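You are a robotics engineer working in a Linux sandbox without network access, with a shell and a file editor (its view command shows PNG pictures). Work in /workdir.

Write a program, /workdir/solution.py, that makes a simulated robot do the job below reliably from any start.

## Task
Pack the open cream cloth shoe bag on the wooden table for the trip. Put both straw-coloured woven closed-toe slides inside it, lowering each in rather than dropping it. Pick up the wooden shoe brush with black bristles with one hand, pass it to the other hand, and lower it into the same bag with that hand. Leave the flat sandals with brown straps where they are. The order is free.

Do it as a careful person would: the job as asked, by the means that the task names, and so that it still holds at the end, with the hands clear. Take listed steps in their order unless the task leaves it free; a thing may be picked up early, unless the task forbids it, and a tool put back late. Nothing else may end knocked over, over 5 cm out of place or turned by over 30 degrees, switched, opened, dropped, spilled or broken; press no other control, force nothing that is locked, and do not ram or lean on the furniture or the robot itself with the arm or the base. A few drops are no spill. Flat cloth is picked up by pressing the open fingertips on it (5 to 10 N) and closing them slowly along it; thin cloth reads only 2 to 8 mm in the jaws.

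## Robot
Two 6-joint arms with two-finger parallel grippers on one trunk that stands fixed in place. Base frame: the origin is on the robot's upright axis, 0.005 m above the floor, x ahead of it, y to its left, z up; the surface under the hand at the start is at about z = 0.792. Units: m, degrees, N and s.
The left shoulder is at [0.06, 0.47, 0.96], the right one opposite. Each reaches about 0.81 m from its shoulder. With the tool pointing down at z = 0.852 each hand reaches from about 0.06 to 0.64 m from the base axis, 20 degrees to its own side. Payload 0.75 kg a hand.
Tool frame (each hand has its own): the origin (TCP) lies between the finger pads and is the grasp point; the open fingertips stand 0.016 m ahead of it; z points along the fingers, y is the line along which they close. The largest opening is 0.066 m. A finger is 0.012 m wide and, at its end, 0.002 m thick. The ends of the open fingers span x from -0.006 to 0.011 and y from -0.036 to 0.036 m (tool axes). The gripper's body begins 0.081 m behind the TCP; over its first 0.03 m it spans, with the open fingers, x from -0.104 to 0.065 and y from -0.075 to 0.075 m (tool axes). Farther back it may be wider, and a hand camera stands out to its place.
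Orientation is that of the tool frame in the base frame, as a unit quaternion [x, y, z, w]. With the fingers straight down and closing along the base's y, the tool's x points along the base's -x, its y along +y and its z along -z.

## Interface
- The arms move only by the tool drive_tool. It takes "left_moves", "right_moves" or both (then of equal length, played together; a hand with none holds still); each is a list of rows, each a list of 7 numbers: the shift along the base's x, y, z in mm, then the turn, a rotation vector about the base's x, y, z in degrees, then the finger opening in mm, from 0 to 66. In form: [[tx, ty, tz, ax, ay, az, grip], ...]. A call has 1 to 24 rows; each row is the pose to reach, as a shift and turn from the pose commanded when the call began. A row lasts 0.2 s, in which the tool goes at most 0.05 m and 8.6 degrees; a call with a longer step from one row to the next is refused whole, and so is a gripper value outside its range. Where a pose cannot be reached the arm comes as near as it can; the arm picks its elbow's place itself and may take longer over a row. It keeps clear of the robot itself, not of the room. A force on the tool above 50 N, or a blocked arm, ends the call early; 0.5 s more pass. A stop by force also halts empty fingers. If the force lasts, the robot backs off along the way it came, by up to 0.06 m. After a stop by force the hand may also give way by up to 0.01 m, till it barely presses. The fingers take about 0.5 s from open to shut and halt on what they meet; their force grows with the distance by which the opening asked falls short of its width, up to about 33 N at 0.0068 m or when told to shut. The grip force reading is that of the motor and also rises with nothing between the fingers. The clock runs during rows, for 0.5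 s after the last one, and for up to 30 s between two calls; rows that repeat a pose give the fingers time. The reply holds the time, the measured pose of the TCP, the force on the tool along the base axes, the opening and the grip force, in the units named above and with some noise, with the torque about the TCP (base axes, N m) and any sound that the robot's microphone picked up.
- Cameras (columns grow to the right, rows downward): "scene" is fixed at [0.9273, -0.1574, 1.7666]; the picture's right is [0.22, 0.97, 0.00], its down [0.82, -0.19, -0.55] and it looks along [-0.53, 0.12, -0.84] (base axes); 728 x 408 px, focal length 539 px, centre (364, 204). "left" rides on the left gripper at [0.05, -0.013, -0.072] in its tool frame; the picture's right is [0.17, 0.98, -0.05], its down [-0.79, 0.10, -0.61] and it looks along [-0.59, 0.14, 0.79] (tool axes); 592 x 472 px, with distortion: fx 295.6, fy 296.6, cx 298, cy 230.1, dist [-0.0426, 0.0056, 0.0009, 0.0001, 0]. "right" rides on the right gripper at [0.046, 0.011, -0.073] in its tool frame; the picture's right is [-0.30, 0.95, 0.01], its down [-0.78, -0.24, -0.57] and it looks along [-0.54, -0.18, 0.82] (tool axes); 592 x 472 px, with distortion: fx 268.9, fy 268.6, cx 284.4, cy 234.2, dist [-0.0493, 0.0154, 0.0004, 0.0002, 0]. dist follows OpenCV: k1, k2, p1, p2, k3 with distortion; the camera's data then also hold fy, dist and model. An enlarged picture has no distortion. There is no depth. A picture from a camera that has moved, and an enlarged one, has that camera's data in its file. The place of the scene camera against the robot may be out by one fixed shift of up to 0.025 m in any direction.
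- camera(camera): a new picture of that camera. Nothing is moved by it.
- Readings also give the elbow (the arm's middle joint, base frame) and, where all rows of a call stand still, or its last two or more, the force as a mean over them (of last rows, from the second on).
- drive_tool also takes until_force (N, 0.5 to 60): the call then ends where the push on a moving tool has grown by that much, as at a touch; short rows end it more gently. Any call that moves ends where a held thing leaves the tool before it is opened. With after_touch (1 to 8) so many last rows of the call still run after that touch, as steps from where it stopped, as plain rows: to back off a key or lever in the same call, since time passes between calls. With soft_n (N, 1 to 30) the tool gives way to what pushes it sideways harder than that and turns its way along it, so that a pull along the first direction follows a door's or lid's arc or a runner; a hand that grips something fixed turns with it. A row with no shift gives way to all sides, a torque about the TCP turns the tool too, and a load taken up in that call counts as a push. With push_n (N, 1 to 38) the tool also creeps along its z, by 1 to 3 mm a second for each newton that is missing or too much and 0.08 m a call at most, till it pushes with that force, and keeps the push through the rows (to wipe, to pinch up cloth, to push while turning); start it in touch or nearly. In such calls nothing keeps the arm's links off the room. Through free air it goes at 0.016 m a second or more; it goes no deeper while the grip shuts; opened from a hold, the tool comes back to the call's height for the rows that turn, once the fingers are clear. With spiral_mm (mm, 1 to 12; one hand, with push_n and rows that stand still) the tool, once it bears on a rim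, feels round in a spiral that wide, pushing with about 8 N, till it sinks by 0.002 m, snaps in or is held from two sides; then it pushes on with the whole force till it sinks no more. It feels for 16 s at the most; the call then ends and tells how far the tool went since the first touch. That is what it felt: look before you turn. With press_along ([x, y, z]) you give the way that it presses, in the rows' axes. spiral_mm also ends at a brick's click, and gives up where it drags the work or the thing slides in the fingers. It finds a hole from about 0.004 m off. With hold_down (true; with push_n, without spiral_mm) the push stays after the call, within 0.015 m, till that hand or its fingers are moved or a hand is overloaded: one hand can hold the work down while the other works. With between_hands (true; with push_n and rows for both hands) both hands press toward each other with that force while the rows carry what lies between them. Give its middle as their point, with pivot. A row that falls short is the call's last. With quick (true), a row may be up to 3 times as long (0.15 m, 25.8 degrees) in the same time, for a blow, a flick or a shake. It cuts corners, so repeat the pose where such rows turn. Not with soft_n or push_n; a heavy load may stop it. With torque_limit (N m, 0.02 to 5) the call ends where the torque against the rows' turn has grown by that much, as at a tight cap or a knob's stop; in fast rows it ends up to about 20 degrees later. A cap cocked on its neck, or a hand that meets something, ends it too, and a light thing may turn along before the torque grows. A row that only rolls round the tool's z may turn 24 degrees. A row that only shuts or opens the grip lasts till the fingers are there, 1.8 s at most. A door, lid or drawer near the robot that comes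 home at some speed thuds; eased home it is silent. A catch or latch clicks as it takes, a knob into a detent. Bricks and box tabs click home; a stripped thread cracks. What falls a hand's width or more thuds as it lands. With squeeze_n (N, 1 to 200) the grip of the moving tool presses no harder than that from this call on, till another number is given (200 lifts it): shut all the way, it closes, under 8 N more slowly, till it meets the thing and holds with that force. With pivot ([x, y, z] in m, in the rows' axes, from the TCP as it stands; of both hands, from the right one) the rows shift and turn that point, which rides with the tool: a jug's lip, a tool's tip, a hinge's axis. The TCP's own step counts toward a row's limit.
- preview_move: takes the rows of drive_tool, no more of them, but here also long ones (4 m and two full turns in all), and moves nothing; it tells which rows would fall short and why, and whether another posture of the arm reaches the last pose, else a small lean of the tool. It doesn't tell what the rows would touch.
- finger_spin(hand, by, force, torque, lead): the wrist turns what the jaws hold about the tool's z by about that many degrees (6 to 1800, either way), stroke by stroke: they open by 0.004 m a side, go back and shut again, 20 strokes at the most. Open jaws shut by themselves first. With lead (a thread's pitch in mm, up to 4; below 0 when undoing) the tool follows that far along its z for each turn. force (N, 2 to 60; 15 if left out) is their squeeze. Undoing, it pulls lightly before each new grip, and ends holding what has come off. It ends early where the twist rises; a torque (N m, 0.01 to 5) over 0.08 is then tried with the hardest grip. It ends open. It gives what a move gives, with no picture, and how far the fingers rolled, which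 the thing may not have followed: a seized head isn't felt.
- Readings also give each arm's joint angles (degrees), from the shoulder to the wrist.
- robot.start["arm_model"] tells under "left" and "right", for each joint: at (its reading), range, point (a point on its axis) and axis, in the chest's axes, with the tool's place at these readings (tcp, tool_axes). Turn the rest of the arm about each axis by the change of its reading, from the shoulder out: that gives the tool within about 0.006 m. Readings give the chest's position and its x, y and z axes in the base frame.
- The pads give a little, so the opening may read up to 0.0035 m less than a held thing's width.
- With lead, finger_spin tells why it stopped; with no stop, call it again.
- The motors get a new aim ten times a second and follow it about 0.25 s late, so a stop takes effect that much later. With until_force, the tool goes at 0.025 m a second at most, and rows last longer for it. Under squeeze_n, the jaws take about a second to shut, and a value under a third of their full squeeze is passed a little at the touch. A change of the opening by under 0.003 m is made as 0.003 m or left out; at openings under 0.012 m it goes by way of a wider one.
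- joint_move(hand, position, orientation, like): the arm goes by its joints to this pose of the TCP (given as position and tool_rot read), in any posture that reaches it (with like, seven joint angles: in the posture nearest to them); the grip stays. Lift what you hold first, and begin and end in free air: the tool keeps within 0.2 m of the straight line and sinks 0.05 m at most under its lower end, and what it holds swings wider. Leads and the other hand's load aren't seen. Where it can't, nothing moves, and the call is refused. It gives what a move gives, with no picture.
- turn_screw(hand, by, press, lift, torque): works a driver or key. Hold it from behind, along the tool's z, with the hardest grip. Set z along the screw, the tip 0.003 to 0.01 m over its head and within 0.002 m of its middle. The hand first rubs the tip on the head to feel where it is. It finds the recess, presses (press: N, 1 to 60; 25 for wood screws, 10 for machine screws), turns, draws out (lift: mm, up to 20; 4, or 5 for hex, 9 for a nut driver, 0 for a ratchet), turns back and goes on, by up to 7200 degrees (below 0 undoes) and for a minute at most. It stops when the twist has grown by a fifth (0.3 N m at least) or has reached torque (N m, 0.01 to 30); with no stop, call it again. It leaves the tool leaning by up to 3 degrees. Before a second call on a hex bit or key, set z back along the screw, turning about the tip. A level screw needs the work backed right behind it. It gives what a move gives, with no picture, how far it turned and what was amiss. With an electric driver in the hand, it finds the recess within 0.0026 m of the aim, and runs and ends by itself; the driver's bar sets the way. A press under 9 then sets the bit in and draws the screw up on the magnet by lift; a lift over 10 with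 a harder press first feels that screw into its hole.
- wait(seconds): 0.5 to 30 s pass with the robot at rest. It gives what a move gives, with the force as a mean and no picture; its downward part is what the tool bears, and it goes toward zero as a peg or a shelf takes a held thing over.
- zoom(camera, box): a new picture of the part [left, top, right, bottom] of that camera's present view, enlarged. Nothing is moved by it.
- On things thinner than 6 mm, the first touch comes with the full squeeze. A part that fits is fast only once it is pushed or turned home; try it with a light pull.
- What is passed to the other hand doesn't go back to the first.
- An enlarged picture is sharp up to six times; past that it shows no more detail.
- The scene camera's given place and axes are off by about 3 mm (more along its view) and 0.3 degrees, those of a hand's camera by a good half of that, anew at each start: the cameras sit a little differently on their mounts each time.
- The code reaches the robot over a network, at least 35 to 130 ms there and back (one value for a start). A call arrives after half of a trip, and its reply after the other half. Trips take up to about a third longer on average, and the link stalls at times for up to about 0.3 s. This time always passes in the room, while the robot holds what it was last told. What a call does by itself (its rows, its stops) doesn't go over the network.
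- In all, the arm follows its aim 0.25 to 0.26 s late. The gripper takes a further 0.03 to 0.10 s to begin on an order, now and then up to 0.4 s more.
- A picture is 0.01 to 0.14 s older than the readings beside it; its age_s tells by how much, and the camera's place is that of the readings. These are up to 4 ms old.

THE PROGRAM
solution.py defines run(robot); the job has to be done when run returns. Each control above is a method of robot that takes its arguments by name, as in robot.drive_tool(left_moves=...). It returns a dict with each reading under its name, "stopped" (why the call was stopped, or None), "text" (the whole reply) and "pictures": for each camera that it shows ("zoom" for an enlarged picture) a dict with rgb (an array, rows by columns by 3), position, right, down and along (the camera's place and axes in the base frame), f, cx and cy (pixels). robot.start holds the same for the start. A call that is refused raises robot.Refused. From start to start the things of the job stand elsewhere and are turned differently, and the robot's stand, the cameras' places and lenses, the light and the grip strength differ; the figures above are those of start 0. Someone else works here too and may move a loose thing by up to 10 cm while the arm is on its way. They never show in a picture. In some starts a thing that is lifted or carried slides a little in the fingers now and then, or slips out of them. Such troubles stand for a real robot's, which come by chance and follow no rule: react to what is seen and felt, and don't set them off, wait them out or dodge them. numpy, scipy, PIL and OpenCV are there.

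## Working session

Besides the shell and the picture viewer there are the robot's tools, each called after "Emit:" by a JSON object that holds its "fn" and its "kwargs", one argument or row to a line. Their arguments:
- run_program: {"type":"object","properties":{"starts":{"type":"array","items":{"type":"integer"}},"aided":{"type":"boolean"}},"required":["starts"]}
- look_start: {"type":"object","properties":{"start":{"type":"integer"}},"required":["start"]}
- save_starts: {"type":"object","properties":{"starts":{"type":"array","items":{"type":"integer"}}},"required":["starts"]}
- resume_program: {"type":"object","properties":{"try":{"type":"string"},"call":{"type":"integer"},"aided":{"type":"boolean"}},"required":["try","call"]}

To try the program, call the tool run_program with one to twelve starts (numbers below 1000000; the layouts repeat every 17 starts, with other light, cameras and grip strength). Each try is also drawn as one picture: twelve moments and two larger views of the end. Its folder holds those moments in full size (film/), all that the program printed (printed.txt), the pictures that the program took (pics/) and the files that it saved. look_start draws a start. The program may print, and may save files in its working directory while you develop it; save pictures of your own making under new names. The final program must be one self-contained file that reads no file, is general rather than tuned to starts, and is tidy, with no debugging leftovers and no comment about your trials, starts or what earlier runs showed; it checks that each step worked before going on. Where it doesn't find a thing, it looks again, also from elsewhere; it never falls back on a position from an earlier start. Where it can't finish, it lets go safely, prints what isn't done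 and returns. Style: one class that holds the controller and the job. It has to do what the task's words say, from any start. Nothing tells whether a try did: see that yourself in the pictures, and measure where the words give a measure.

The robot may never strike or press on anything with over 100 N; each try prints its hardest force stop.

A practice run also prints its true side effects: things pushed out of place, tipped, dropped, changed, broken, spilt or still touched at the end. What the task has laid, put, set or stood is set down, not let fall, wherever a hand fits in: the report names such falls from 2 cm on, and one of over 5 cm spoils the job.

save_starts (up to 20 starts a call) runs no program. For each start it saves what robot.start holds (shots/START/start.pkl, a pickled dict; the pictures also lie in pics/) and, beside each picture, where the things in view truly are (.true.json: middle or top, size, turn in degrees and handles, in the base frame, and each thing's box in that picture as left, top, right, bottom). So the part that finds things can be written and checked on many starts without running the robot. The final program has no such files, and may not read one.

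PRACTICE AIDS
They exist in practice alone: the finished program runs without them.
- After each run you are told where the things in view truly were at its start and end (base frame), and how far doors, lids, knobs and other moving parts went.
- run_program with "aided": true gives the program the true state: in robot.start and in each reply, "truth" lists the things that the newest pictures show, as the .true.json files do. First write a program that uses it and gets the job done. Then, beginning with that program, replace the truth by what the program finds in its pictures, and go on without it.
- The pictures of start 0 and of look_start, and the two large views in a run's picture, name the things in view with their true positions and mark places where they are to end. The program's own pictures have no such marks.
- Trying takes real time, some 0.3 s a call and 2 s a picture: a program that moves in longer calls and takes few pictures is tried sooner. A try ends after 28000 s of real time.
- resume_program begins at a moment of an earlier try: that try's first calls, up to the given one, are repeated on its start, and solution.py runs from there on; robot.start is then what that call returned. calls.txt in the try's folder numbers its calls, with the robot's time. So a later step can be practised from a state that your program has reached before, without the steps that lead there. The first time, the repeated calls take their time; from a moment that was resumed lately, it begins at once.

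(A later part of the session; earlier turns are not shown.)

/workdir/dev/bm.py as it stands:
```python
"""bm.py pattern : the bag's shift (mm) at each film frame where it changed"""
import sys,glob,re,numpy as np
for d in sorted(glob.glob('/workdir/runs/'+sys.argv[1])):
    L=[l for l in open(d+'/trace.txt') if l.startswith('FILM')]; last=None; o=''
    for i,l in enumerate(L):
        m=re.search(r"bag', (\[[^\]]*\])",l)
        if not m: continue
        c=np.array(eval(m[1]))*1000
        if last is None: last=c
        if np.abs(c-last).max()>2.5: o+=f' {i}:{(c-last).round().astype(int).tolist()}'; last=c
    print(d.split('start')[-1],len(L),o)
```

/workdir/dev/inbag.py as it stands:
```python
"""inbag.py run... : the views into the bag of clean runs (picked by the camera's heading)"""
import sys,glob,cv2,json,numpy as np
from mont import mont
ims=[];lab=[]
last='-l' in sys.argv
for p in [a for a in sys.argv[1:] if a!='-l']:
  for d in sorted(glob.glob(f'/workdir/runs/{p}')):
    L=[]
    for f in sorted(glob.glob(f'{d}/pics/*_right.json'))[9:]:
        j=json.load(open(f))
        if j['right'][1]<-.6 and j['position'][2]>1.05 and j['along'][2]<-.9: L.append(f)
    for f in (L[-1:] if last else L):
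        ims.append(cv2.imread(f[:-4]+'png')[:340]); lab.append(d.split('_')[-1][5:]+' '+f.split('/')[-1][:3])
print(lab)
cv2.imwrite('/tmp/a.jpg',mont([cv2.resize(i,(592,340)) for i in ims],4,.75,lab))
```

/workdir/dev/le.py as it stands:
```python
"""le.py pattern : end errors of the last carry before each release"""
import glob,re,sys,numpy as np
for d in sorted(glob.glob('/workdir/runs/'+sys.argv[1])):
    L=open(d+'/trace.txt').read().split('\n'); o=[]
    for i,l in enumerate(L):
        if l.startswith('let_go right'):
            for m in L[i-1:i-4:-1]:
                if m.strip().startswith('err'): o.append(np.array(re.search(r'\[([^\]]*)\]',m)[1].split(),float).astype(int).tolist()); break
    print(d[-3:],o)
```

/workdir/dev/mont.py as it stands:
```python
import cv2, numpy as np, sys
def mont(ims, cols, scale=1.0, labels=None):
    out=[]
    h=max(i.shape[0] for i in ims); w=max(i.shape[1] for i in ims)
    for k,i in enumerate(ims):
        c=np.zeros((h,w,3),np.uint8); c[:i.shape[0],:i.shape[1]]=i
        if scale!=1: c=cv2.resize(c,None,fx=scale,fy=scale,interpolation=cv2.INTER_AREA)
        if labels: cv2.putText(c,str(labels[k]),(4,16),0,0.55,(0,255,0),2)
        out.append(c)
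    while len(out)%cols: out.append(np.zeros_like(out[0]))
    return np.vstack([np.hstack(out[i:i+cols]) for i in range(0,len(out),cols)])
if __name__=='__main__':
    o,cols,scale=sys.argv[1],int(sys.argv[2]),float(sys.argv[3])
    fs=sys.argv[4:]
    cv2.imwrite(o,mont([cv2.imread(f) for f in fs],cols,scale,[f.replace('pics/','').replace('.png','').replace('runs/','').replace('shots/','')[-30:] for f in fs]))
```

```bash
cd /workdir/dev && python bm.py '034_*'; python le.py '034_*'; python inbag.py '034_*' -l; cp /tmp/a.jpg /tmp/b.jpg; python fp.py 034_start142:4,10,11,12,14,-4,-3,-2 034_start153:4,10,11,12,14,-4,-3,-2; n=$(grep -B2 -m1 '^pass_brush' ../runs/034_start152/trace.txt | grep -o '#[0-9]*' | tr -d '#'); python tr.py 034_start152 $n $((n+30)) m | cut -c1-125 | head -48
```

```text
142 23  2:[-1, -3, -2] 18:[3, -1, 0] 19:[-1, -3, -2]
143 23 
148 23  6:[-4, 1, -1] 14:[-5, -6, 0]
149 23  20:[1, -5, 0]
150 23 
151 23  4:[3, 0, 0] 20:[-1, -5, 1]
152 23  11:[-3, 1, 0]
153 23  5:[-3, 1, 0] 12:[-5, -2, -4]
211 23  5:[-4, 1, -2]
142 [[-1, 0, -2], [2, 0, 5], [1, -1, 3]]
143 [[4, -2, 8], [0, 5, 5], [0, -1, 8], [5, 0, 8]]
148 [[4, 0, 7], [-1, 3, 9], [6, 1, 7]]
149 [[-2, 4, 3], [0, 1, 2], [0, 0, 5], [3, 0, 0]]
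150 [[-1, -2, 5], [-2, 1, 1], [2, -4, 6]]
151 [[1, -1, 4], [-1, -1, 2], [1, 0, 3]]
152 [[1, 0, 8], [0, 2, 9], [2, 0, 6]]
153 [[0, -2, 6], [-4, -4, -1], [2, 1, 2]]
211 [[6, 0, 11], [0, 1, 8], [4, 1, 6]]
['142 296', '143 388', '148 296', '149 307', '150 328', '151 276', '152 350', '153 289', '211 322']

#222 l t 456.8 [0.386 0.0371 0.9941] F [0.1 -1.0 -10.8] gap 0.0451 q [42 18 0 88 42 49 -66] 
pass_brush 
carry left [0.38  0.    0.956] . 
#223 l t 458.1 [0.388 0.0491 0.9948] F [14.2 -13.2 -2.7] gap 0.0451 q [41 17 0 90 45 49 -68] -> brush[0.383 0.004 0.956 -90 -
carry left [0.38  0.    0.846] . 
#224 l t 460.5 [0.3775 0.0454 0.8864] F [2.2 0.7 3.8] gap 0.0451 q [42 26 0 100 60 38 -88] -> brush[0.368 -0.001 0.848 -91 -0
#225 r t 462.9 [0.2161 -0.2402 1.1107] F [-5.6 -9.4 -6.2] gap 0.0659 q [56 -13 0 95 -1 101 44] 
#226 r t 467.0 [0.3649 -0.1406 1.0598] F [-11.1 -8.2 -3.6] gap 0.0659 q [38 7 0 85 22 74 -54] 
#227 r t 468.8 [0.3587 -0.0902 0.9599] F [1.7 0.4 5.9] gap 0.0659 q [44 15 0 93 22 56 -56] 
#228 cam l shoe b[0.367 0.01 0.84]88/9 
follow -> brush[0.372 0.002 0.834 -92 -4 4] s0.53 
close_on right 
#230 r t 471.2 [0.3637 -0.0532 0.9057] F [-8.3 -11.5 1.7] gap 0.0659 q [50 23 0 91 14 47 -49] 
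#231 r t 472.8 [0.3646 -0.0443 0.8807] F [-9.0 -11.2 1.1] gap 0.0659 q [51 27 0 90 15 44 -49] 
#232 r t 474.1 [0.3649 -0.0421 0.8719] F [-6.6 -11.5 1.7] gap 0.0659 q [51 28 0 90 15 44 -49] 
#233 r t 475.7 [0.3655 -0.042 0.8714] F [-7.7 -10.5 1.7] gap 0.0 q [51 28 0 90 14 44 -48] 
clear_hands 
#234 r t 477.5 [0.3653 -0.0425 0.8712] F [1.5 0.4 1.2] gap 0.02 q [51 28 0 90 14 44 -48] 
#235 r t 480.3 [0.3637 -0.0634 0.9581] F [-0.8 0.8 -8.5] gap 0.02 q [49 19 0 87 13 55 -47] 
#236 r t 481.6 [0.3661 -0.0624 0.9956] F [-0.6 0.6 -8.9] gap 0.02 q [49 17 0 82 12 62 -45] 
#237 r t 485.8 [0.2169 -0.2413 1.128] F [0.9 -0.3 -9.2] gap 0.0656 q [58 -12 0 90 -4 105 44] 
#238 r t 488.2 [0.258 -0.4261 1.1333] F [8.6 3.0 4.3] gap 0.0656 q [12 -27 0 102 1 106 1] 
lay_on_table left 
#239 l t 490.6 [0.3781 0.0438 1.0015] F [-0.7 -0.9 -10.2] gap 0.0451 q [42 16 0 91 44 49 -67] 
#240 l t 491.9 [0.3876 0.0988 1.0017] F [14.2 -10.3 -2.6] gap 0.0451 q [35 11 0 98 47 51 -75] 
carry left [0.38  0.    0.936] . 
#241 l t 493.6 [0.3804 0.0353 0.9914] F [-13.1 13.0 -4.0] gap 0.0451 q [42 21 0 84 40 55 -59] -> brush[0.377 -0.002 0.935 -90
carry left [0.38  0.    0.826] . 
#242 l t 495.9 [0.3833 0.0417 0.8827] F [1.3 1.1 5.8] gap 0.0451 q [41 29 0 93 50 44 -76] -> brush[0.376 0.004 0.827 -91 -0 -
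carry left [0.38  0.    0.794] . 
#243 l t 497.8 [0.384 0.0319 0.8639] F [-3.6 6.5 16.3] gap 0.0451 q [42 31 0 94 54 40 -79] -> brush[0.377 -0.008 0.81 -90 -1 
let_go left 
#244 l t 499.2 [0.3824 0.0346 0.8478] F [2.7 -0.7 4.0] gap 0.0653 q [43 33 0 94 53 40 -79] 
#245 l t 501.7 [0.3904 0.073 0.9248] F [10.4 -9.0 -5.4] gap 0.0653 q [38 22 0 96 47 47 -73] 
#246 l t 503.5 [0.3939 0.0707 1.0037] F [-1.2 -0.7 -9.5] gap 0.0653 q [38 17 0 87 40 57 -62] 
#247 l t 507.9 [0.2256 0.2351 1.1356] F [2.1 -0.7 -8.9] gap 0.0653 q [54 -11 0 88 1 105 44] 
#248 l t 510.2 [0.2548 0.4176 1.1268] F [9.2 -3.1 8.5] gap 0.0653 q [11 -28 0 104 4 105 3] 
brush_packed -> False 
pack_brush 
take_brush left 
search brush 
#249 l t 512.6 [0.2116 0.2318 1.1117] F [-5.3 10.0 -8.4] gap 0.0653 q [55 -13 0 95 3 99 46] 
#250 cam l shoe b[0.374 -0.006 0.822]90/0 
#251 l t 514.9 [0.3783 0.1961 1.1143] F [-14.5 10.8 -10.4] gap 0.0653 q [39 14 0 62 4 105 31] 
```

View /tmp/b.jpg

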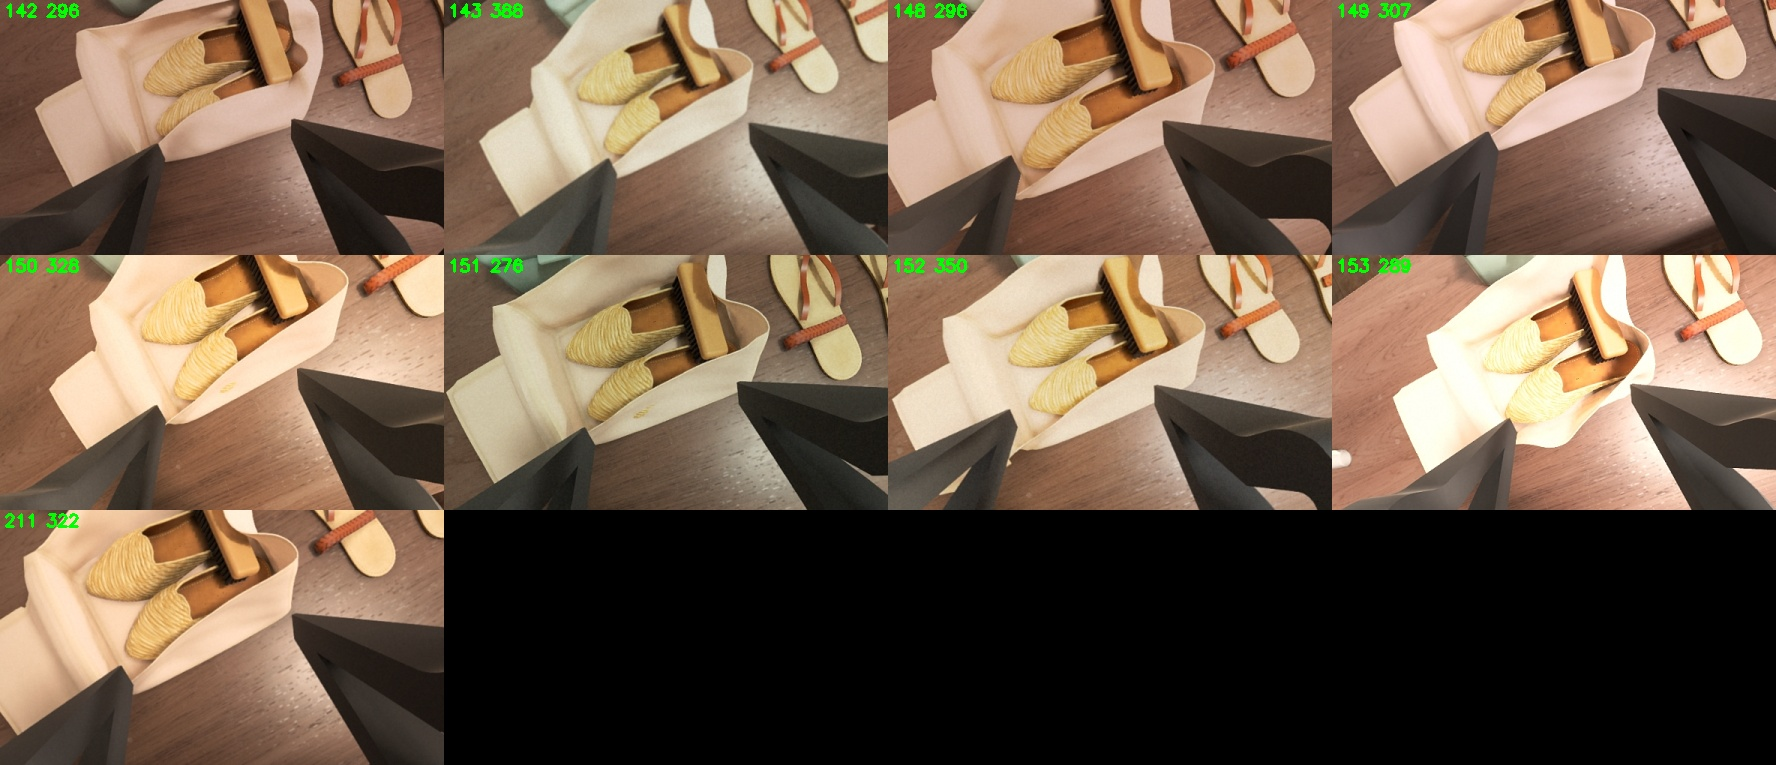

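View /tmp/a.jpg

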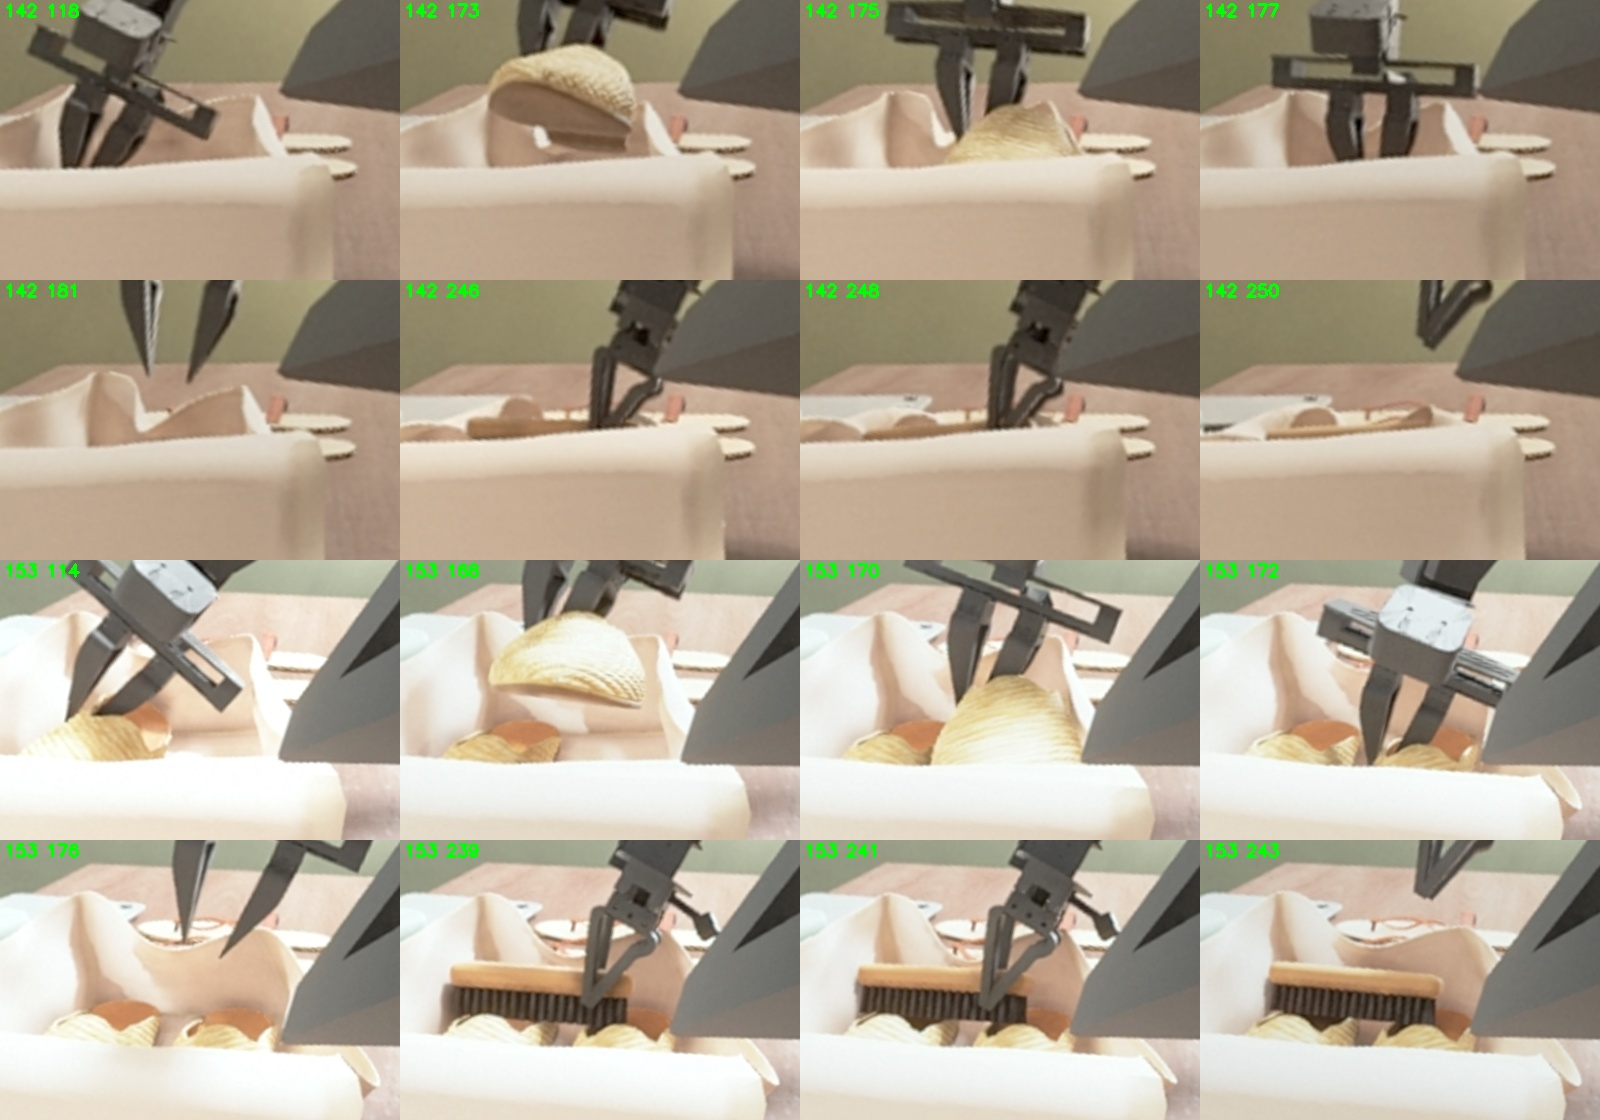

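```bash
cd /workdir && wc -l src/*.py && cat src/a_head.py && cat src/d_job.py
```

```text
   61 src/a_head.py
  194 src/b_views.py
  200 src/c_fit.py
   62 src/c_grasp.py
  501 src/d_job.py
 1018 total
"""Pack both woven slides and the shoe brush into the cloth shoe bag.

The table's wood grain ties the hands' pictures to the scene picture, which gives the table's height and the
joints' errors. Outline models of the things are then fitted to the pictures. A slide is pinched by a side
wall and lowered in heel first; the brush goes from the left hand to the right and is laid across the heels.
Lengths are in metres and angles in degrees.
"""
from itertools import product
from types import SimpleNamespace

import cv2
import numpy as np
from scipy.interpolate import PchipInterpolator
from scipy.ndimage import gaussian_filter, map_coordinates
from scipy.optimize import least_squares
from scipy.spatial.transform import Rotation

UP = np.array([0.0, 0.0, 1.0])
DOWN = Rotation.from_quat([0, 1, 0, 0])
CORNER, FAR_CORNER = np.array([0.05, -0.9]), np.array([1.0, 0.75])  # the part of the table that is mapped
GRAIN_CELL, CELL = 0.0015, 0.005
SHOULDER = {"left": np.array([0.06, 0.47, 0.96]), "right": np.array([0.06, -0.47, 0.96])}
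ARM_LENGTH, HAND_LENGTH, ROLL_RANGE = 0.606, 0.2, 172
EASY_REACH, FULL_REACH = 0.555, 0.585  # from the shoulder to the wrist
DECK_FRONT, DECK_TOP = 0.19, 0.87  # the plate that the arms stand on, with some room to spare
HAND_CORNERS = np.array([[0.065, 0.04, -0.11], [-0.115, 0.03, -0.1], [0, 0.08, -0.09]])
JOINT_DOUBT = np.array([0.8, 0.5, 0, 0.7, 2.5, 1.5, 2.5])  # how far each joint's reading may be off
FRICTION = np.array([0.3, 1.05, 0.55])  # by so much the waist, the shoulder and the elbow trail their aim

# Stands of a hand: x, distance from the middle, height over the table, turn toward the middle, camera's nod.
ASIDE = (0.26, 0.42, 0.33, 11, 0)
LOOKOUTS = [[(0.22, 0.24, 0.32, 11, 0), (0.38, 0.2, 0.32, 11, 0)],
            [(0.3, 0.08, 0.3, 11, 0), (0.36, 0.42, 0.33, 0, 20)]]
POSTURES = [(0.3, 0.2, 0.3, -60, 25), (0.3, 0.05, 0.2, 90, 0), (0.45, 0.12, 0.29, 168, 33)]

CARRY_HEIGHT = 0.2
LEAST_GAP = {"slide": 0.003, "brush": 0.025}
LEAST_MERIT = {"bag": 0.35, "slide": 0.6, "brush": 0.68}
WIDEST_AT = {"bag": 0.05, "slide": 0.35, "brush": 0.9}  # as a share of the height
NEAR, FAR = 1, -1  # the bag's two lanes
ON_TABLE = (0.02, 0.02, 0, 8, 0, 0, 0, 0, 0)  # how far a thing's state may be off
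IN_HAND = (0.01, 0.01, 0.01, 5, 10, 5, 0, 0, 0)

# Outlines as cross-sections of a unit model: place along it, middle, half width, bottom, top, squareness.
SLIDE = [[-0.50, -0.01, 0.07, 0.19, 0.23, 10], [-0.48, -0.01, 0.21, 0.18, 0.25, 10],
         [-0.44, -0.01, 0.30, 0.18, 0.26, 10], [-0.38, -0.01, 0.36, 0.17, 0.29, 10],
         [-0.25, 0.00, 0.37, 0.18, 0.52, 10], [-0.12, 0.02, 0.37, 0.14, 0.75, 6],
         [-0.02, 0.03, 0.42, 0.09, 0.89, 3.4], [0.10, 0.01, 0.50, 0.08, 0.76, 3.4],
         [0.22, -0.01, 0.50, 0.09, 0.59, 2.9], [0.33, -0.03, 0.39, 0.11, 0.48, 2.7],
         [0.42, -0.06, 0.25, 0.13, 0.41, 2.7], [0.48, -0.07, 0.12, 0.14, 0.32, 2.7],
         [0.50, -0.07, 0.05, 0.13, 0.22, 2.7]]
BRUSH = [[-0.50, 0, 0.36, 0.67, 0.87, 5], [-0.48, 0, 0.47, 0.66, 0.97, 5], [-0.42, 0, 0.5, 0.67, 1, 5],
         [-0.14, 0, 0.5, 0.67, 1, 5], [0.14, 0, 0.5, 0.67, 1, 5],
         [0.42, 0, 0.5, 0.67, 1, 5], [0.48, 0, 0.47, 0.66, 0.97, 5], [0.50, 0, 0.36, 0.67, 0.87, 5]]
BLOCK = [[x, 0, 0.96 * half, 0.05, top, 8] for x, _, half, _, top, _ in BRUSH]  # the brush on its side or back
BAG = [[-0.50, -0.04, 0.50, 0.08, 1.00, 3], [-0.42, -0.03, 0.55, 0.06, 1.02, 3], [-0.15, -0.02, 0.55, 0, 1.02, 3.5],
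       [0.15, -0.01, 0.54, 0, 1.12, 5], [0.42, 0, 0.51, 0.07, 1.22, 9], [0.52, -0.02, 0.47, 0.15, 1.25, 10],
       [0.58, 0, 0.49, 0.65, 1.10, 10], [0.72, 0.01, 0.53, 0.19, 0.38, 10], [0.88, 0, 0.55, 0, 0.02, 10],
       [1.08, 0, 0.55, 0, 0.02, 10], [1.27, 0, 0.50, 0, 0.02, 10]]


# ---------------------------------------------------------------- the controller and the job

class ShoePacker:
    """Poses are pairs of a position and a rotation. A step that fails raises RuntimeError and is tried again."""

    def __init__(self, robot):
        self.robot, self.now = robot, robot.start
        self.opening = {hand: 66 for hand in SHOULDER}
        self.offsets = {hand: np.zeros(7) for hand in SHOULDER}  # the joints' true angles against their readings
        self.lead = {hand: np.zeros(3) for hand in SHOULDER}
        self.missed = {hand: [] for hand in SHOULDER}
        self.reach = FULL_REACH
        self.table = min(self.now[hand + "_position"][2] for hand in SHOULDER) - 0.3  # until it is measured
        self.scene = self.bag = self.room = None
        self.wood, self.held, self.models = {}, {}, []
        self.brush_hand, self.lanes_used = "left", set()
        self.least_score = None

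    # ------------------------------------------------------------ moving

    def reading(self, hand):
        return np.array(self.now[hand + "_position"]), Rotation.from_quat(self.now[hand + "_tool_rot"])

    def jacobian(self, hand):
        return jacobian(self.robot.start["arm_model"][hand], self.now[hand + "_joint angles"])

    def error_at(self, hand, position):
        """The tool's true turn and shift against its readings, were the arm swung toward that position."""
        swing = heading(position - SHOULDER[hand]) - heading(self.reading(hand)[0] - SHOULDER[hand])
        return turn("z", swing).apply((self.jacobian(hand) @ self.offsets[hand]).reshape(2, 3))

    def pose(self, hand):
        position, rotation = self.reading(hand)
        twist, shift = self.error_at(hand, position)
        return position + shift, spin(twist) * rotation

    def as_read(self, hand, position, rotation):
        twist, shift = self.error_at(hand, position)
        return position - shift, spin(-twist) * rotation

    def leant(self, hand, position, rotation, axis=None, pivot=None):
        """The pose leant just so far that the arm reaches it clear of the robot's deck, and the angle of that lean."""
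        outward = np.cross(position - SHOULDER[hand], UP)
        axis = outward / np.linalg.norm(outward) if axis is None else axis * np.copysign(1, axis @ outward)
        pivot, pose = position if pivot is None else pivot, (position, rotation)
        for lean in range(56):
            if np.linalg.norm(wrist(hand, *pose)) > self.reach:
                pose = turned(*pose, axis, pivot)
            elif meets_deck(*pose) and lean < 35:
                pose = turned(*pose, [0, 1, 0], pivot)
            else:
                break
        return *pose, lean

    def drive(self, hand, rows):
        """Play the rows and make sure that what was held still is. Tells whether they ran to their end."""
        self.now = self.robot.drive_tool(**{hand + "_moves": [[*map(float, row), self.opening[hand]] for row in rows]})
        if self.now["stopped"]:
            self.lead[hand] = np.zeros(3)
        for holder, thing in list(self.held.items()):
            if self.now[holder + "_finger_gap"] < LEAST_GAP[thing.name]:
                del self.held[holder]
                raise RuntimeError(f"the {thing.name} is not in the {holder} hand")
        return not self.now["stopped"]

    def grip(self, hand, opening):
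        self.opening[hand] = min(opening, 66)
        self.drive(hand, np.zeros((3, 6)))

    def path(self, hand, position, rotation, pace):
        """Poses, as they will be read, on the straight way to a true pose, within the arm's reach and roll range."""
        position, rotation, _ = self.leant(hand, position, rotation)
        arm = wrist(hand, position, rotation)
        position, rotation = self.as_read(hand, position - arm * max(1 - FULL_REACH / np.linalg.norm(arm), 0), rotation)
        start, attitude = self.reading(hand)
        swing = Rotation.align_vectors([rotation.apply(UP)], [attitude.apply(UP)])[0]
        roll = ((swing * attitude).inv() * rotation).as_rotvec(degrees=True)[2]
        first, last = wrist_roll(hand, start, attitude), wrist_roll(hand, position, rotation)
        if abs(first + wrap(last - first)) < ROLL_RANGE + 15:
            last = first + wrap(last - first)
        waist = heading(wrist(hand, position, rotation)) - heading(wrist(hand, start, attitude))
        roll += 360 * round((last - first - waist - roll) / 360) + np.clip(last, -ROLL_RANGE, ROLL_RANGE) - last
        swing = swing.as_rotvec(degrees=True)
        count = max(np.linalg.norm(position - start) / 0.022, np.hypot(roll, np.linalg.norm(swing)) / 4.7) / pace
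        shares = (1 - np.cos(np.linspace(0, np.pi, max(int(count) + 2, 5)))) / 2
        return [(start + share * (position - start), spin(share * swing) * attitude * turn("z", share * roll))
                for share in shares]

    def travel(self, hand, path):
        """Follow a path. The joints' aims run ahead by as much as their friction holds them back."""
        first, aims = self.lead[hand], path[:1]
        for pose, change in zip(path[1:], np.diff([arm_angles(hand, *pose) for pose in path], axis=0)):
            change = np.clip(5 * change, -0.7 * FRICTION, 0.7 * FRICTION)
            self.lead[hand] = np.clip(self.lead[hand] + change, -FRICTION, FRICTION)
            aims.append(with_lead(hand, pose, self.lead[hand] - first))
        return all(self.drive(hand, [row_between(aims[i], aim) for aim in aims[i + 1:i + 25]])
                   for i in range(0, len(aims) - 1, 24))

    def move(self, hand, position, rotation=None, pace=1.0):
        """Go to a true pose. A stretched arm's friction reads as a force: if stopped so, go on slower, bent more."""
        rotation = self.pose(hand)[1] if rotation is None else rotation
        for _ in range(5):
            if self.travel(hand, self.path(hand, position, rotation, pace)):
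                return
            if np.linalg.norm(wrist(hand, *self.reading(hand))) < EASY_REACH:
                break
            self.reach, pace = max(self.reach - 0.01, EASY_REACH), min(pace, 0.3)
        raise RuntimeError(f"the {hand} arm {self.now['stopped']}")

    def rise(self, hand, height=CARRY_HEIGHT):
        position = self.pose(hand)[0]
        if position[2] < self.table + height - 0.02:
            self.move(hand, np.r_[position[:2], self.table + height], pace=0.6)

    def stand(self, hand, x, y, height, yaw, nod):
        """Take an empty hand to one of its stands."""
        side = np.sign(SHOULDER[hand][1])
        position = np.array([x, side * y, self.table + height])
        if np.linalg.norm(self.pose(hand)[0] - position) > 0.03 or self.opening[hand] < 66:
            self.rise(hand)
            self.opening[hand] = 66
            self.move(hand, position, turn("ZY", [-side * yaw, nod]) * DOWN)

    def park(self, hand):
        """Take an empty hand aside, gaining height over the table's middle first."""
        if self.pose(hand)[0][2] < self.table + 0.26:
            self.stand(hand, *LOOKOUTS[0][0])
        self.stand(hand, *ASIDE)

    # ------------------------------------------------------------ seeing

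    def picture(self, camera):
        picture = self.robot.camera(camera=camera)["pictures"][camera]
        if camera == "scene":
            return make_view(camera, picture)
        position, rotation = self.reading(camera)
        view = make_view(camera, picture, position)
        view.jacobian = self.jacobian(camera)
        hide_fingers(view, position, rotation, self.now[camera + "_finger_gap"])
        return view

    def look(self, camera):
        view = self.picture(camera)
        correct(view, self.scene.error if camera == "scene" else view.jacobian @ self.offsets[camera])
        grade_colours(view, self.table, self.wood[camera])
        return view

    def tour(self, stands, take):
        """A view by each hand from each of the stands, and last one by the scene camera."""
        views = []
        for hand in SHOULDER:
            for stand in stands:
                self.stand(hand, *stand)
                views.append(take(hand))
            self.park(hand)
        return views + [take("scene")]

    def measure_table(self):
        """Find the table's height and colour, the joints' errors and the scene camera's true pose."""
        *views, scene = every = self.tour(LOOKOUTS[0] + POSTURES + LOOKOUTS[1], self.picture)
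        for camera in (*SHOULDER, "scene"):
            samples = [table_samples(view, self.table, 0.5) for view in every if view.camera == camera]
            self.wood[camera] = np.median(np.concatenate(samples), 0)
        for view in every:
            grade_colours(view, self.table, self.wood[view.camera])
        scene.bare = (scene.gold < 0.2) & (scene.light > -1)  # the grain shows in glare too
        scene.grain, tied = grain(scene, self.table), {}
        for i, view in list(enumerate(views)) * 2:
            if i not in tied and register(view, scene, self.table, (4, 0.04), 0.07) and len(view.ties[0]) > 45:
                scene.grain += grain(view, self.table)
                tied[i] = view
        tied, table = list(tied.values()), self.table
        for _ in range(3):
            if len({view.camera for view in tied}) < 2:
                raise RuntimeError("the table's grain is not seen by both hands")
            table, offsets = calibrate(tied, scene, table)
            for view in views:
                correct(view, view.jacobian @ offsets[view.camera])
            tied = [view for view in views if register(view, scene, table, (1.2, 0.006), 0.025)]
        self.scene, self.table, self.offsets = scene, table, offsets
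        self.models = [make_thing(name, profile, look, np.multiply(size, table / 0.8), table)
                       for name, profile, look, size in (("bag", BAG, cream, (0.3, 0.21, 0.1)),
                                                         ("slide", SLIDE, straw, (0.27, 0.092, 0.064)),
                                                         ("brush", BRUSH, straw, (0.149, 0.045, 0.042)),
                                                         ("brush", BLOCK, bristly, (0.149, 0.045, 0.042)))]

    def search(self, name, count=1):
        """So many things of that kind outside the bag, looked for from further stands until they are found."""
        views = []
        for stands in (*LOOKOUTS, POSTURES):
            views += self.tour(stands, self.look)
            found = [thing for model in self.models if model.name == name for thing in find(model, views)
                     if name == "bag" or not self.inside(thing)]
            if len(found) >= count:
                break
        if not found:
            raise RuntimeError(f"no {name} is seen on the table")
        return found[:count], views

    def follow(self, thing, views, doubt, limit=np.inf):
        """The thing as the views show it, provided that it has not moved by more than the limit."""
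        seen = fit(thing, views, doubt, look=own_colours)
        if seen.score < self.least_score or np.linalg.norm(seen.state[:3] - thing.state[:3]) > limit:
< truncated lines 272-283 >
...t(product(np.arange(0.29, 0.41, 0.01), np.arange(-0.06, 0.07, 0.02), [self.table])))
        room = np.min([lookup(self.room, spots + [0, y, 0]) for y in np.linspace(-0.1, 0.1, 5)], 0)
        return spots[np.argmax(np.minimum(room, 0.1) - 0.1 * np.abs(spots[:, 1]) - 0.02 * spots[:, 0])]

    # ------------------------------------------------------------ taking, carrying and setting down

    def grasp_pose(self, hand, thing, grasp):
        return self.leant(hand, placed(thing.state, grasp[0]), frame(thing.state) * grasp[1])

    def strain(self, hand, thing, grasp):
        """By how many degrees the arm falls short of a grasp. One that it has missed before counts as worse."""
        position, rotation, lean = self.grasp_pose(hand, thing, grasp)
        roll = abs(wrist_roll(hand, *self.as_read(hand, position, rotation)))
        misses = sum(np.linalg.norm(position - missed) < 0.02 for missed in self.missed[hand])
        return lean + max(0, roll - ROLL_RANGE) + roll / 180 + 20 * misses

    def note_hold(self, hand, thing):
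        position, rotation = self.pose(hand)
        back = frame(thing.state).inv()
        thing.hold = back.apply(position - thing.state[:3]), back * rotation
        self.held[hand] = thing

    def carried(self, hand):
        """The held thing where the hand has it now."""
        thing, (position, rotation) = self.held[hand], self.pose(hand)
        rotation = rotation * thing.hold[1].inv()
        thing.state = np.r_[position - rotation.apply(thing.hold[0]), rotation.as_euler("ZYX", degrees=True),
                            thing.state[6:]]
        return thing

    def close_on(self, hand, thing, grasp):
        """Go the last bit in short steps, which takes out the joints' lag, and shut the fingers."""
        position, rotation, _ = self.grasp_pose(hand, thing, grasp)
        for back in (0.035, 0.01, 0):
            self.move(hand, position - back * rotation.apply(UP), rotation, pace=0.4)
        if np.linalg.norm(self.pose(hand)[0] - position) > 0.008:
            self.missed[hand].append(position)
            raise RuntimeError(f"the {hand} hand does not get to the {thing.name}")
        self.note_hold(hand, moved(thing, [], thing.state[3]))
        point, attitude = self.held[hand].hold
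        square = Rotation.align_vectors([grasp[1].apply([0, 1, 0])], [attitude.apply([0, 1, 0])])[0]
        self.held[hand].hold = point, square * attitude
        self.grip(hand, 0)

    def pick(self, hand, thing, grasp):
        """Take a thing off the table, looking at it all the way down."""
        self.stand(hand, *LOOKOUTS[0][0])
        for offset, limit in (([0.05, 0, -0.13], np.inf), ([0.02, 0, -0.05], 0.012), ([0, 0, -0.025], 0.012)):
            position, rotation, _ = self.grasp_pose(hand, thing, grasp)
            self.move(hand, position + rotation.apply(offset) + 0.03 * UP, rotation)
            thing = self.follow(thing, [self.look(hand)], ON_TABLE, limit)
        self.opening[hand] = 42 if thing.name == "slide" else 66
        self.close_on(hand, thing, grasp)
        self.rise(hand)

    def carry(self, hand, place, rotation, point=(0, 0, 0), pace=0.7):
        """Bring a point of the held thing's underside to a place, with no corner lower. Returns the hand's miss."""
        thing = self.held[hand]
        position = place + rotation.apply(thing.hold[0] - np.multiply(point, thing.state[6:]))
        axis = rotation.apply([1, 0, 0]) if thing.name == "slide" else None
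        position, attitude, _ = self.leant(hand, position, rotation * thing.hold[1], axis, place)
        corners = (np.array(list(product((-0.5, 0.5), (-0.42, 0.42), [0]))) - point) * thing.state[6:]
        dip = (attitude * thing.hold[1].inv()).apply(corners)[:, 2].min()
        self.move(hand, position - dip * UP, attitude, pace)
        return self.pose(hand)[0] - position + dip * UP

    def withdraw(self, hand):
        """Open the fingers a little and draw them back."""
        self.grip(hand, 1000 * self.now[hand + "_finger_gap"] + 20)
        position, rotation = self.pose(hand)
        self.move(hand, position - 0.06 * rotation.apply(UP) + 0.03 * UP, pace=0.4)

    def let_go(self, hand):
        del self.held[hand]
        self.withdraw(hand)
        self.park(hand)

    def laid_out(self, thing):
        """The thing where both hands reach it: a slide's toe and the brush's first end point to the left."""
        return moved(thing, self.free_spot(), 90 if thing.name == "slide" else -90)

    def lay_on_table(self, hand):
        spot, yaw = np.split(self.laid_out(self.held[hand]).state[:4], [3])
        self.rise(hand)
        self.move(hand, spot + CARRY_HEIGHT * UP + SHOULDER[hand] * [0, 0.2, 0], pace=0.7)
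        for height, pace in ((0.14, 0.7), (0.03, 0.6), (-0.002, 0.3)):
            self.carry(hand, spot + height * UP, turn("z", yaw[0]), pace=pace)
        self.let_go(hand)

    def bring_within_reach(self, thing, hands):
        if thing.name == "slide":
            grasps = [wall_grasp(side, pitch) for side in (1, -1) for pitch in (0, 15, -15)]
        else:
            grasps = [((0, 0, 0.75), turn("y", pitch) * DOWN) for pitch in (0, 20, -20)]
        grasps += [(point, rotation * turn("z", 180)) for point, rotation in grasps]
        hand, grasp = min(product(hands, grasps), key=lambda way: sum(
            self.strain(way[0], where, way[1]) for where in (thing, self.laid_out(thing))))
        self.pick(hand, thing, grasp)
        self.lay_on_table(hand)

    # ------------------------------------------------------------ the bag

    def in_bag(self, points):
        """Points in the bag's axes, as shares of its size."""
        return frame(self.bag.state).inv().apply(np.reshape(points, (-1, 3)) - self.bag.state[:3]) / self.bag.state[6:]

    def inside(self, thing):
        return (np.abs(self.in_bag(placed(thing.state, thing.mesh))) < [0.56, 0.58, 1.15]).all(1).mean() > 0.9

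    def near_side(self):
        return np.sign(self.in_bag(SHOULDER["right"])[0, 1])

    def bag_point(self, shares):
        """From the middle of the bag's floor: toward its flap, toward the robot and up, as shares of its size."""
        return placed(self.bag.state, np.multiply(shares, [1, self.near_side(), 1]))

    def look_into_bag(self, along=-0.07):
        self.move("right", self.bag_point([along, 0, 0]) + [-0.135, 0, 0.32], turn("ZY", [168, 35]) * DOWN)
        view = self.look("right")
        self.park("right")
        return view

    def find_bag(self):
        (self.bag,), views = self.search("bag")
        self.bag = fit(self.bag, views + [self.look_into_bag()], np.r_[ON_TABLE[:6], 0.01 * self.bag.state[6:]])

    def colour_in_bag(self, view, look, along, across, height, share):
        """That percentile of a look over a patch of the bag."""
        patch = list(product(np.linspace(*along, 60), np.linspace(*across, 40), [height]))
        return percentiles([view], look, self.bag_point(patch), share)

    def slide_packed(self, lane):
        """Once a slide has been brought to the lane, its straw must show there."""
        if lane not in self.lanes_used:
            return False
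        view = self.look_into_bag()
        seen = fit(self.bag, [view, self.look("scene")], ON_TABLE)
        if seen.score < 0.3 or np.linalg.norm(seen.state[:3] - self.bag.state[:3]) > 0.02:
            self.find_bag()
            view = self.look_into_bag()
        cloth = self.colour_in_bag(view, golden, (0.45, 0.6), (-0.3, 0.3), 0.9, 50)
        return self.colour_in_bag(view, golden, (-0.1, 0.2), (0.15 * lane, 0.3 * lane), 0.3, 70) > cloth + 0.14

    def brush_packed(self):
        """Once the brush has changed hands, its dark bristles must show in the bag."""
        return self.brush_hand == "right" and any(
            self.colour_in_bag(self.look_into_bag(along), straw, (-0.55, 0.1), (-0.35, 0.3), 0.4, 1.5) < -0.07
            for along in (0, 0.35))

    # ------------------------------------------------------------ the job

    def take_slide(self, count):
        """The right hand takes the handiest slide by the wall that will lie away from the robot in the bag."""
        grasps = [wall_grasp(-self.near_side(), pitch) for pitch in (12, 6, 18, 0)]
        for _ in range(2):
            slides, views = self.search("slide", count)
            strain, slide, grasp = min(((self.strain("right", slide, grasp) + i, slide, grasp)
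                                        for slide in slides for i, grasp in enumerate(grasps)), key=lambda way: way[0])
            self.room = clearance(views, self.table, slide)
            if strain < 16:
                return self.pick("right", slide, grasp)
            self.bring_within_reach(slide, SHOULDER)
        raise RuntimeError("the slide is out of the right hand's reach")

    def inspect_slide(self):
        """See how the slide hangs in the right hand."""
        slide = self.carried("right")
        views = [self.watch(slide.state[:3]), self.look("scene")]
        seen = self.follow(fit(slide, views, IN_HAND, [0.035, 0.02]), views, IN_HAND)
        self.note_hold("right", seen)
        if np.hypot(*wrap(seen.state[3:5] - slide.state[3:5])) > 14:
            raise RuntimeError("the slide has turned in the fingers")

    def lower_slide(self, lane):
        """Heel first through the opening, then level into the lane; further out if the slide is held up on the way."""
        end = -0.5 * self.held["right"].state[6] / self.bag.state[6] - 0.015
        entry, across = (0.03, 0.2) if lane == NEAR else (-0.13, -0.25)
        roll = 9 * self.near_side() if lane == NEAR else 0  # lifts the gripper's rail off the near rim

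        def heel_to(shares, slant, pace=0.4):
            rotation = frame(self.bag.state) * turn("YX", [-slant, roll])
            return self.carry("right", self.bag_point(shares), rotation, (-0.5, 0, 0), pace)

        heel_to((-0.2, entry, 1.5), 18, 0.7)
        heel_to((-0.23, entry, 0.65), 25)
        heel_to((end + 0.02, entry, 0.4), 20)
        for spread in (0, 0.05, 0.1):
            heel_to((end, across + lane * (1.2 * spread - 0.02), 0.3), 8)
            miss = heel_to((end, across + lane * spread, 0), 0, 0.3)
            if miss[2] < 0.02:
                return
            self.move("right", self.pose("right")[0] + 1.3 * miss, pace=0.4)
        heel_to((end + 0.02, entry, 0.4), 20)
        heel_to((-0.23, entry, 0.65), 25)
        raise RuntimeError("the slide does not get down to the bag's floor")

    def pack_slide(self, lane):
        self.take_slide(2 if lane == FAR else 1)
        front = self.bag_point([0, 1.15, 0])
        self.move("right", front + CARRY_HEIGHT * UP, pace=0.7)
        self.carry("right", front + 0.16 * UP, frame(self.bag.state))
        self.inspect_slide()
        self.lanes_used.add(lane)
        self.lower_slide(lane)
        self.let_go("right")

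    def take_brush(self, hand):
        """Take the brush by one end, from the side where there is room for the hand."""
        grasp = end_grasp(hand)
        for _ in range(2):
            (brush,), views = self.search("brush")
            self.room = clearance(views, self.table, brush)
            ways = [moved(brush, [], brush.state[3] % 180 - about) for about in (180, 0)]
            for brush in ways:
                position, rotation, _ = self.grasp_pose(hand, brush, grasp)
                body = position - np.outer([0.08, 0.14, 0.2], rotation.apply(UP))
                outward = (position - SHOULDER[hand])[:2] @ rotation.apply(UP)[:2] > 0
                if outward and self.strain(hand, brush, grasp) < 12 and lookup(self.room, body).min() > 0.06:
                    return self.pick(hand, brush, grasp)
            self.bring_within_reach(ways[0], [hand])
        raise RuntimeError("there is no room to take the brush")

    def pass_brush(self):
        """The left hand holds the brush out over the table, and lets go once the right one has the other end."""
        spot = self.free_spot()
        for height in (0.16, 0.05):
            self.carry("left", spot + height * UP, turn("z", -90))
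        self.stand("right", *LOOKOUTS[0][0])
        for back in (0.2, 0.09):
            position, rotation, _ = self.grasp_pose("right", self.carried("left"), end_grasp("right"))
            self.move("right", position - back * rotation.apply(UP), rotation)
        brush = self.follow(self.carried("left"), [self.look("left"), self.look("right")], IN_HAND)
        self.note_hold("left", brush)
        self.close_on("right", brush, end_grasp("right"))
        self.brush_hand = "right"
        self.let_go("left")

    def pack_brush(self):
        """The brush is laid across the slides, tilted like their walls, which slope down to the heels."""
        self.take_brush(self.brush_hand)
        if self.brush_hand == "left":
            self.pass_brush()
        self.rise("right")
        for along, height, slant, pace in ((-0.15, 1.6, 0, 0.7), (-0.17, 0.7, 6, 0.5), (-0.22, 0.3, 13, 0.3)):
            rotation = frame(self.bag.state) * turn("YZ", [-slant, 90 * self.near_side()])
            self.carry("right", self.bag_point([along, -0.12, height]), rotation, pace=pace)
        self.let_go("right")

    def clear_hands(self):
        """Set down whatever is held and take both hands aside."""
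        if len(self.held) == 2:
            self.let_go("right" if self.brush_hand == "left" else "left")
        for hand in sorted(SHOULDER, key=lambda hand: hand in self.held):
            if hand in self.held:
                self.lay_on_table(hand)
            elif self.pose(hand)[0][2] < self.table + 0.12:
                self.withdraw(hand)
            self.park(hand)

    def persist(self, label, step, done, *arguments):
        """Take a step until its result is seen, putting up with poorer pictures each time. Tells whether it is."""
        for tries_left in range(5, -1, -1):
            self.least_score = 0.15 + 0.07 * tries_left
            try:
                self.clear_hands()
                if done(*arguments):
                    return True
                if tries_left:
                    step(*arguments)
            except (RuntimeError, ValueError, cv2.error, self.robot.Refused) as trouble:
                print(f"While {label}: {trouble}")
        print(f"Not done: {label}")
        return False

    def run(self):
        if (self.persist("measuring the table", self.measure_table, lambda: self.models)
                and self.persist("finding the bag", self.find_bag, lambda: self.bag)):
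            self.persist("packing the first slide", self.pack_slide, self.slide_packed, FAR)
            self.persist("packing the second slide", self.pack_slide, self.slide_packed, NEAR)
            self.persist("packing the brush", self.pack_brush, self.brush_packed)
        else:
            print("Not done: packing the slides and the brush")
        self.persist("clearing the hands", self.clear_hands, lambda: not self.held)


def run(robot):
    ShoePacker(robot).run()
```

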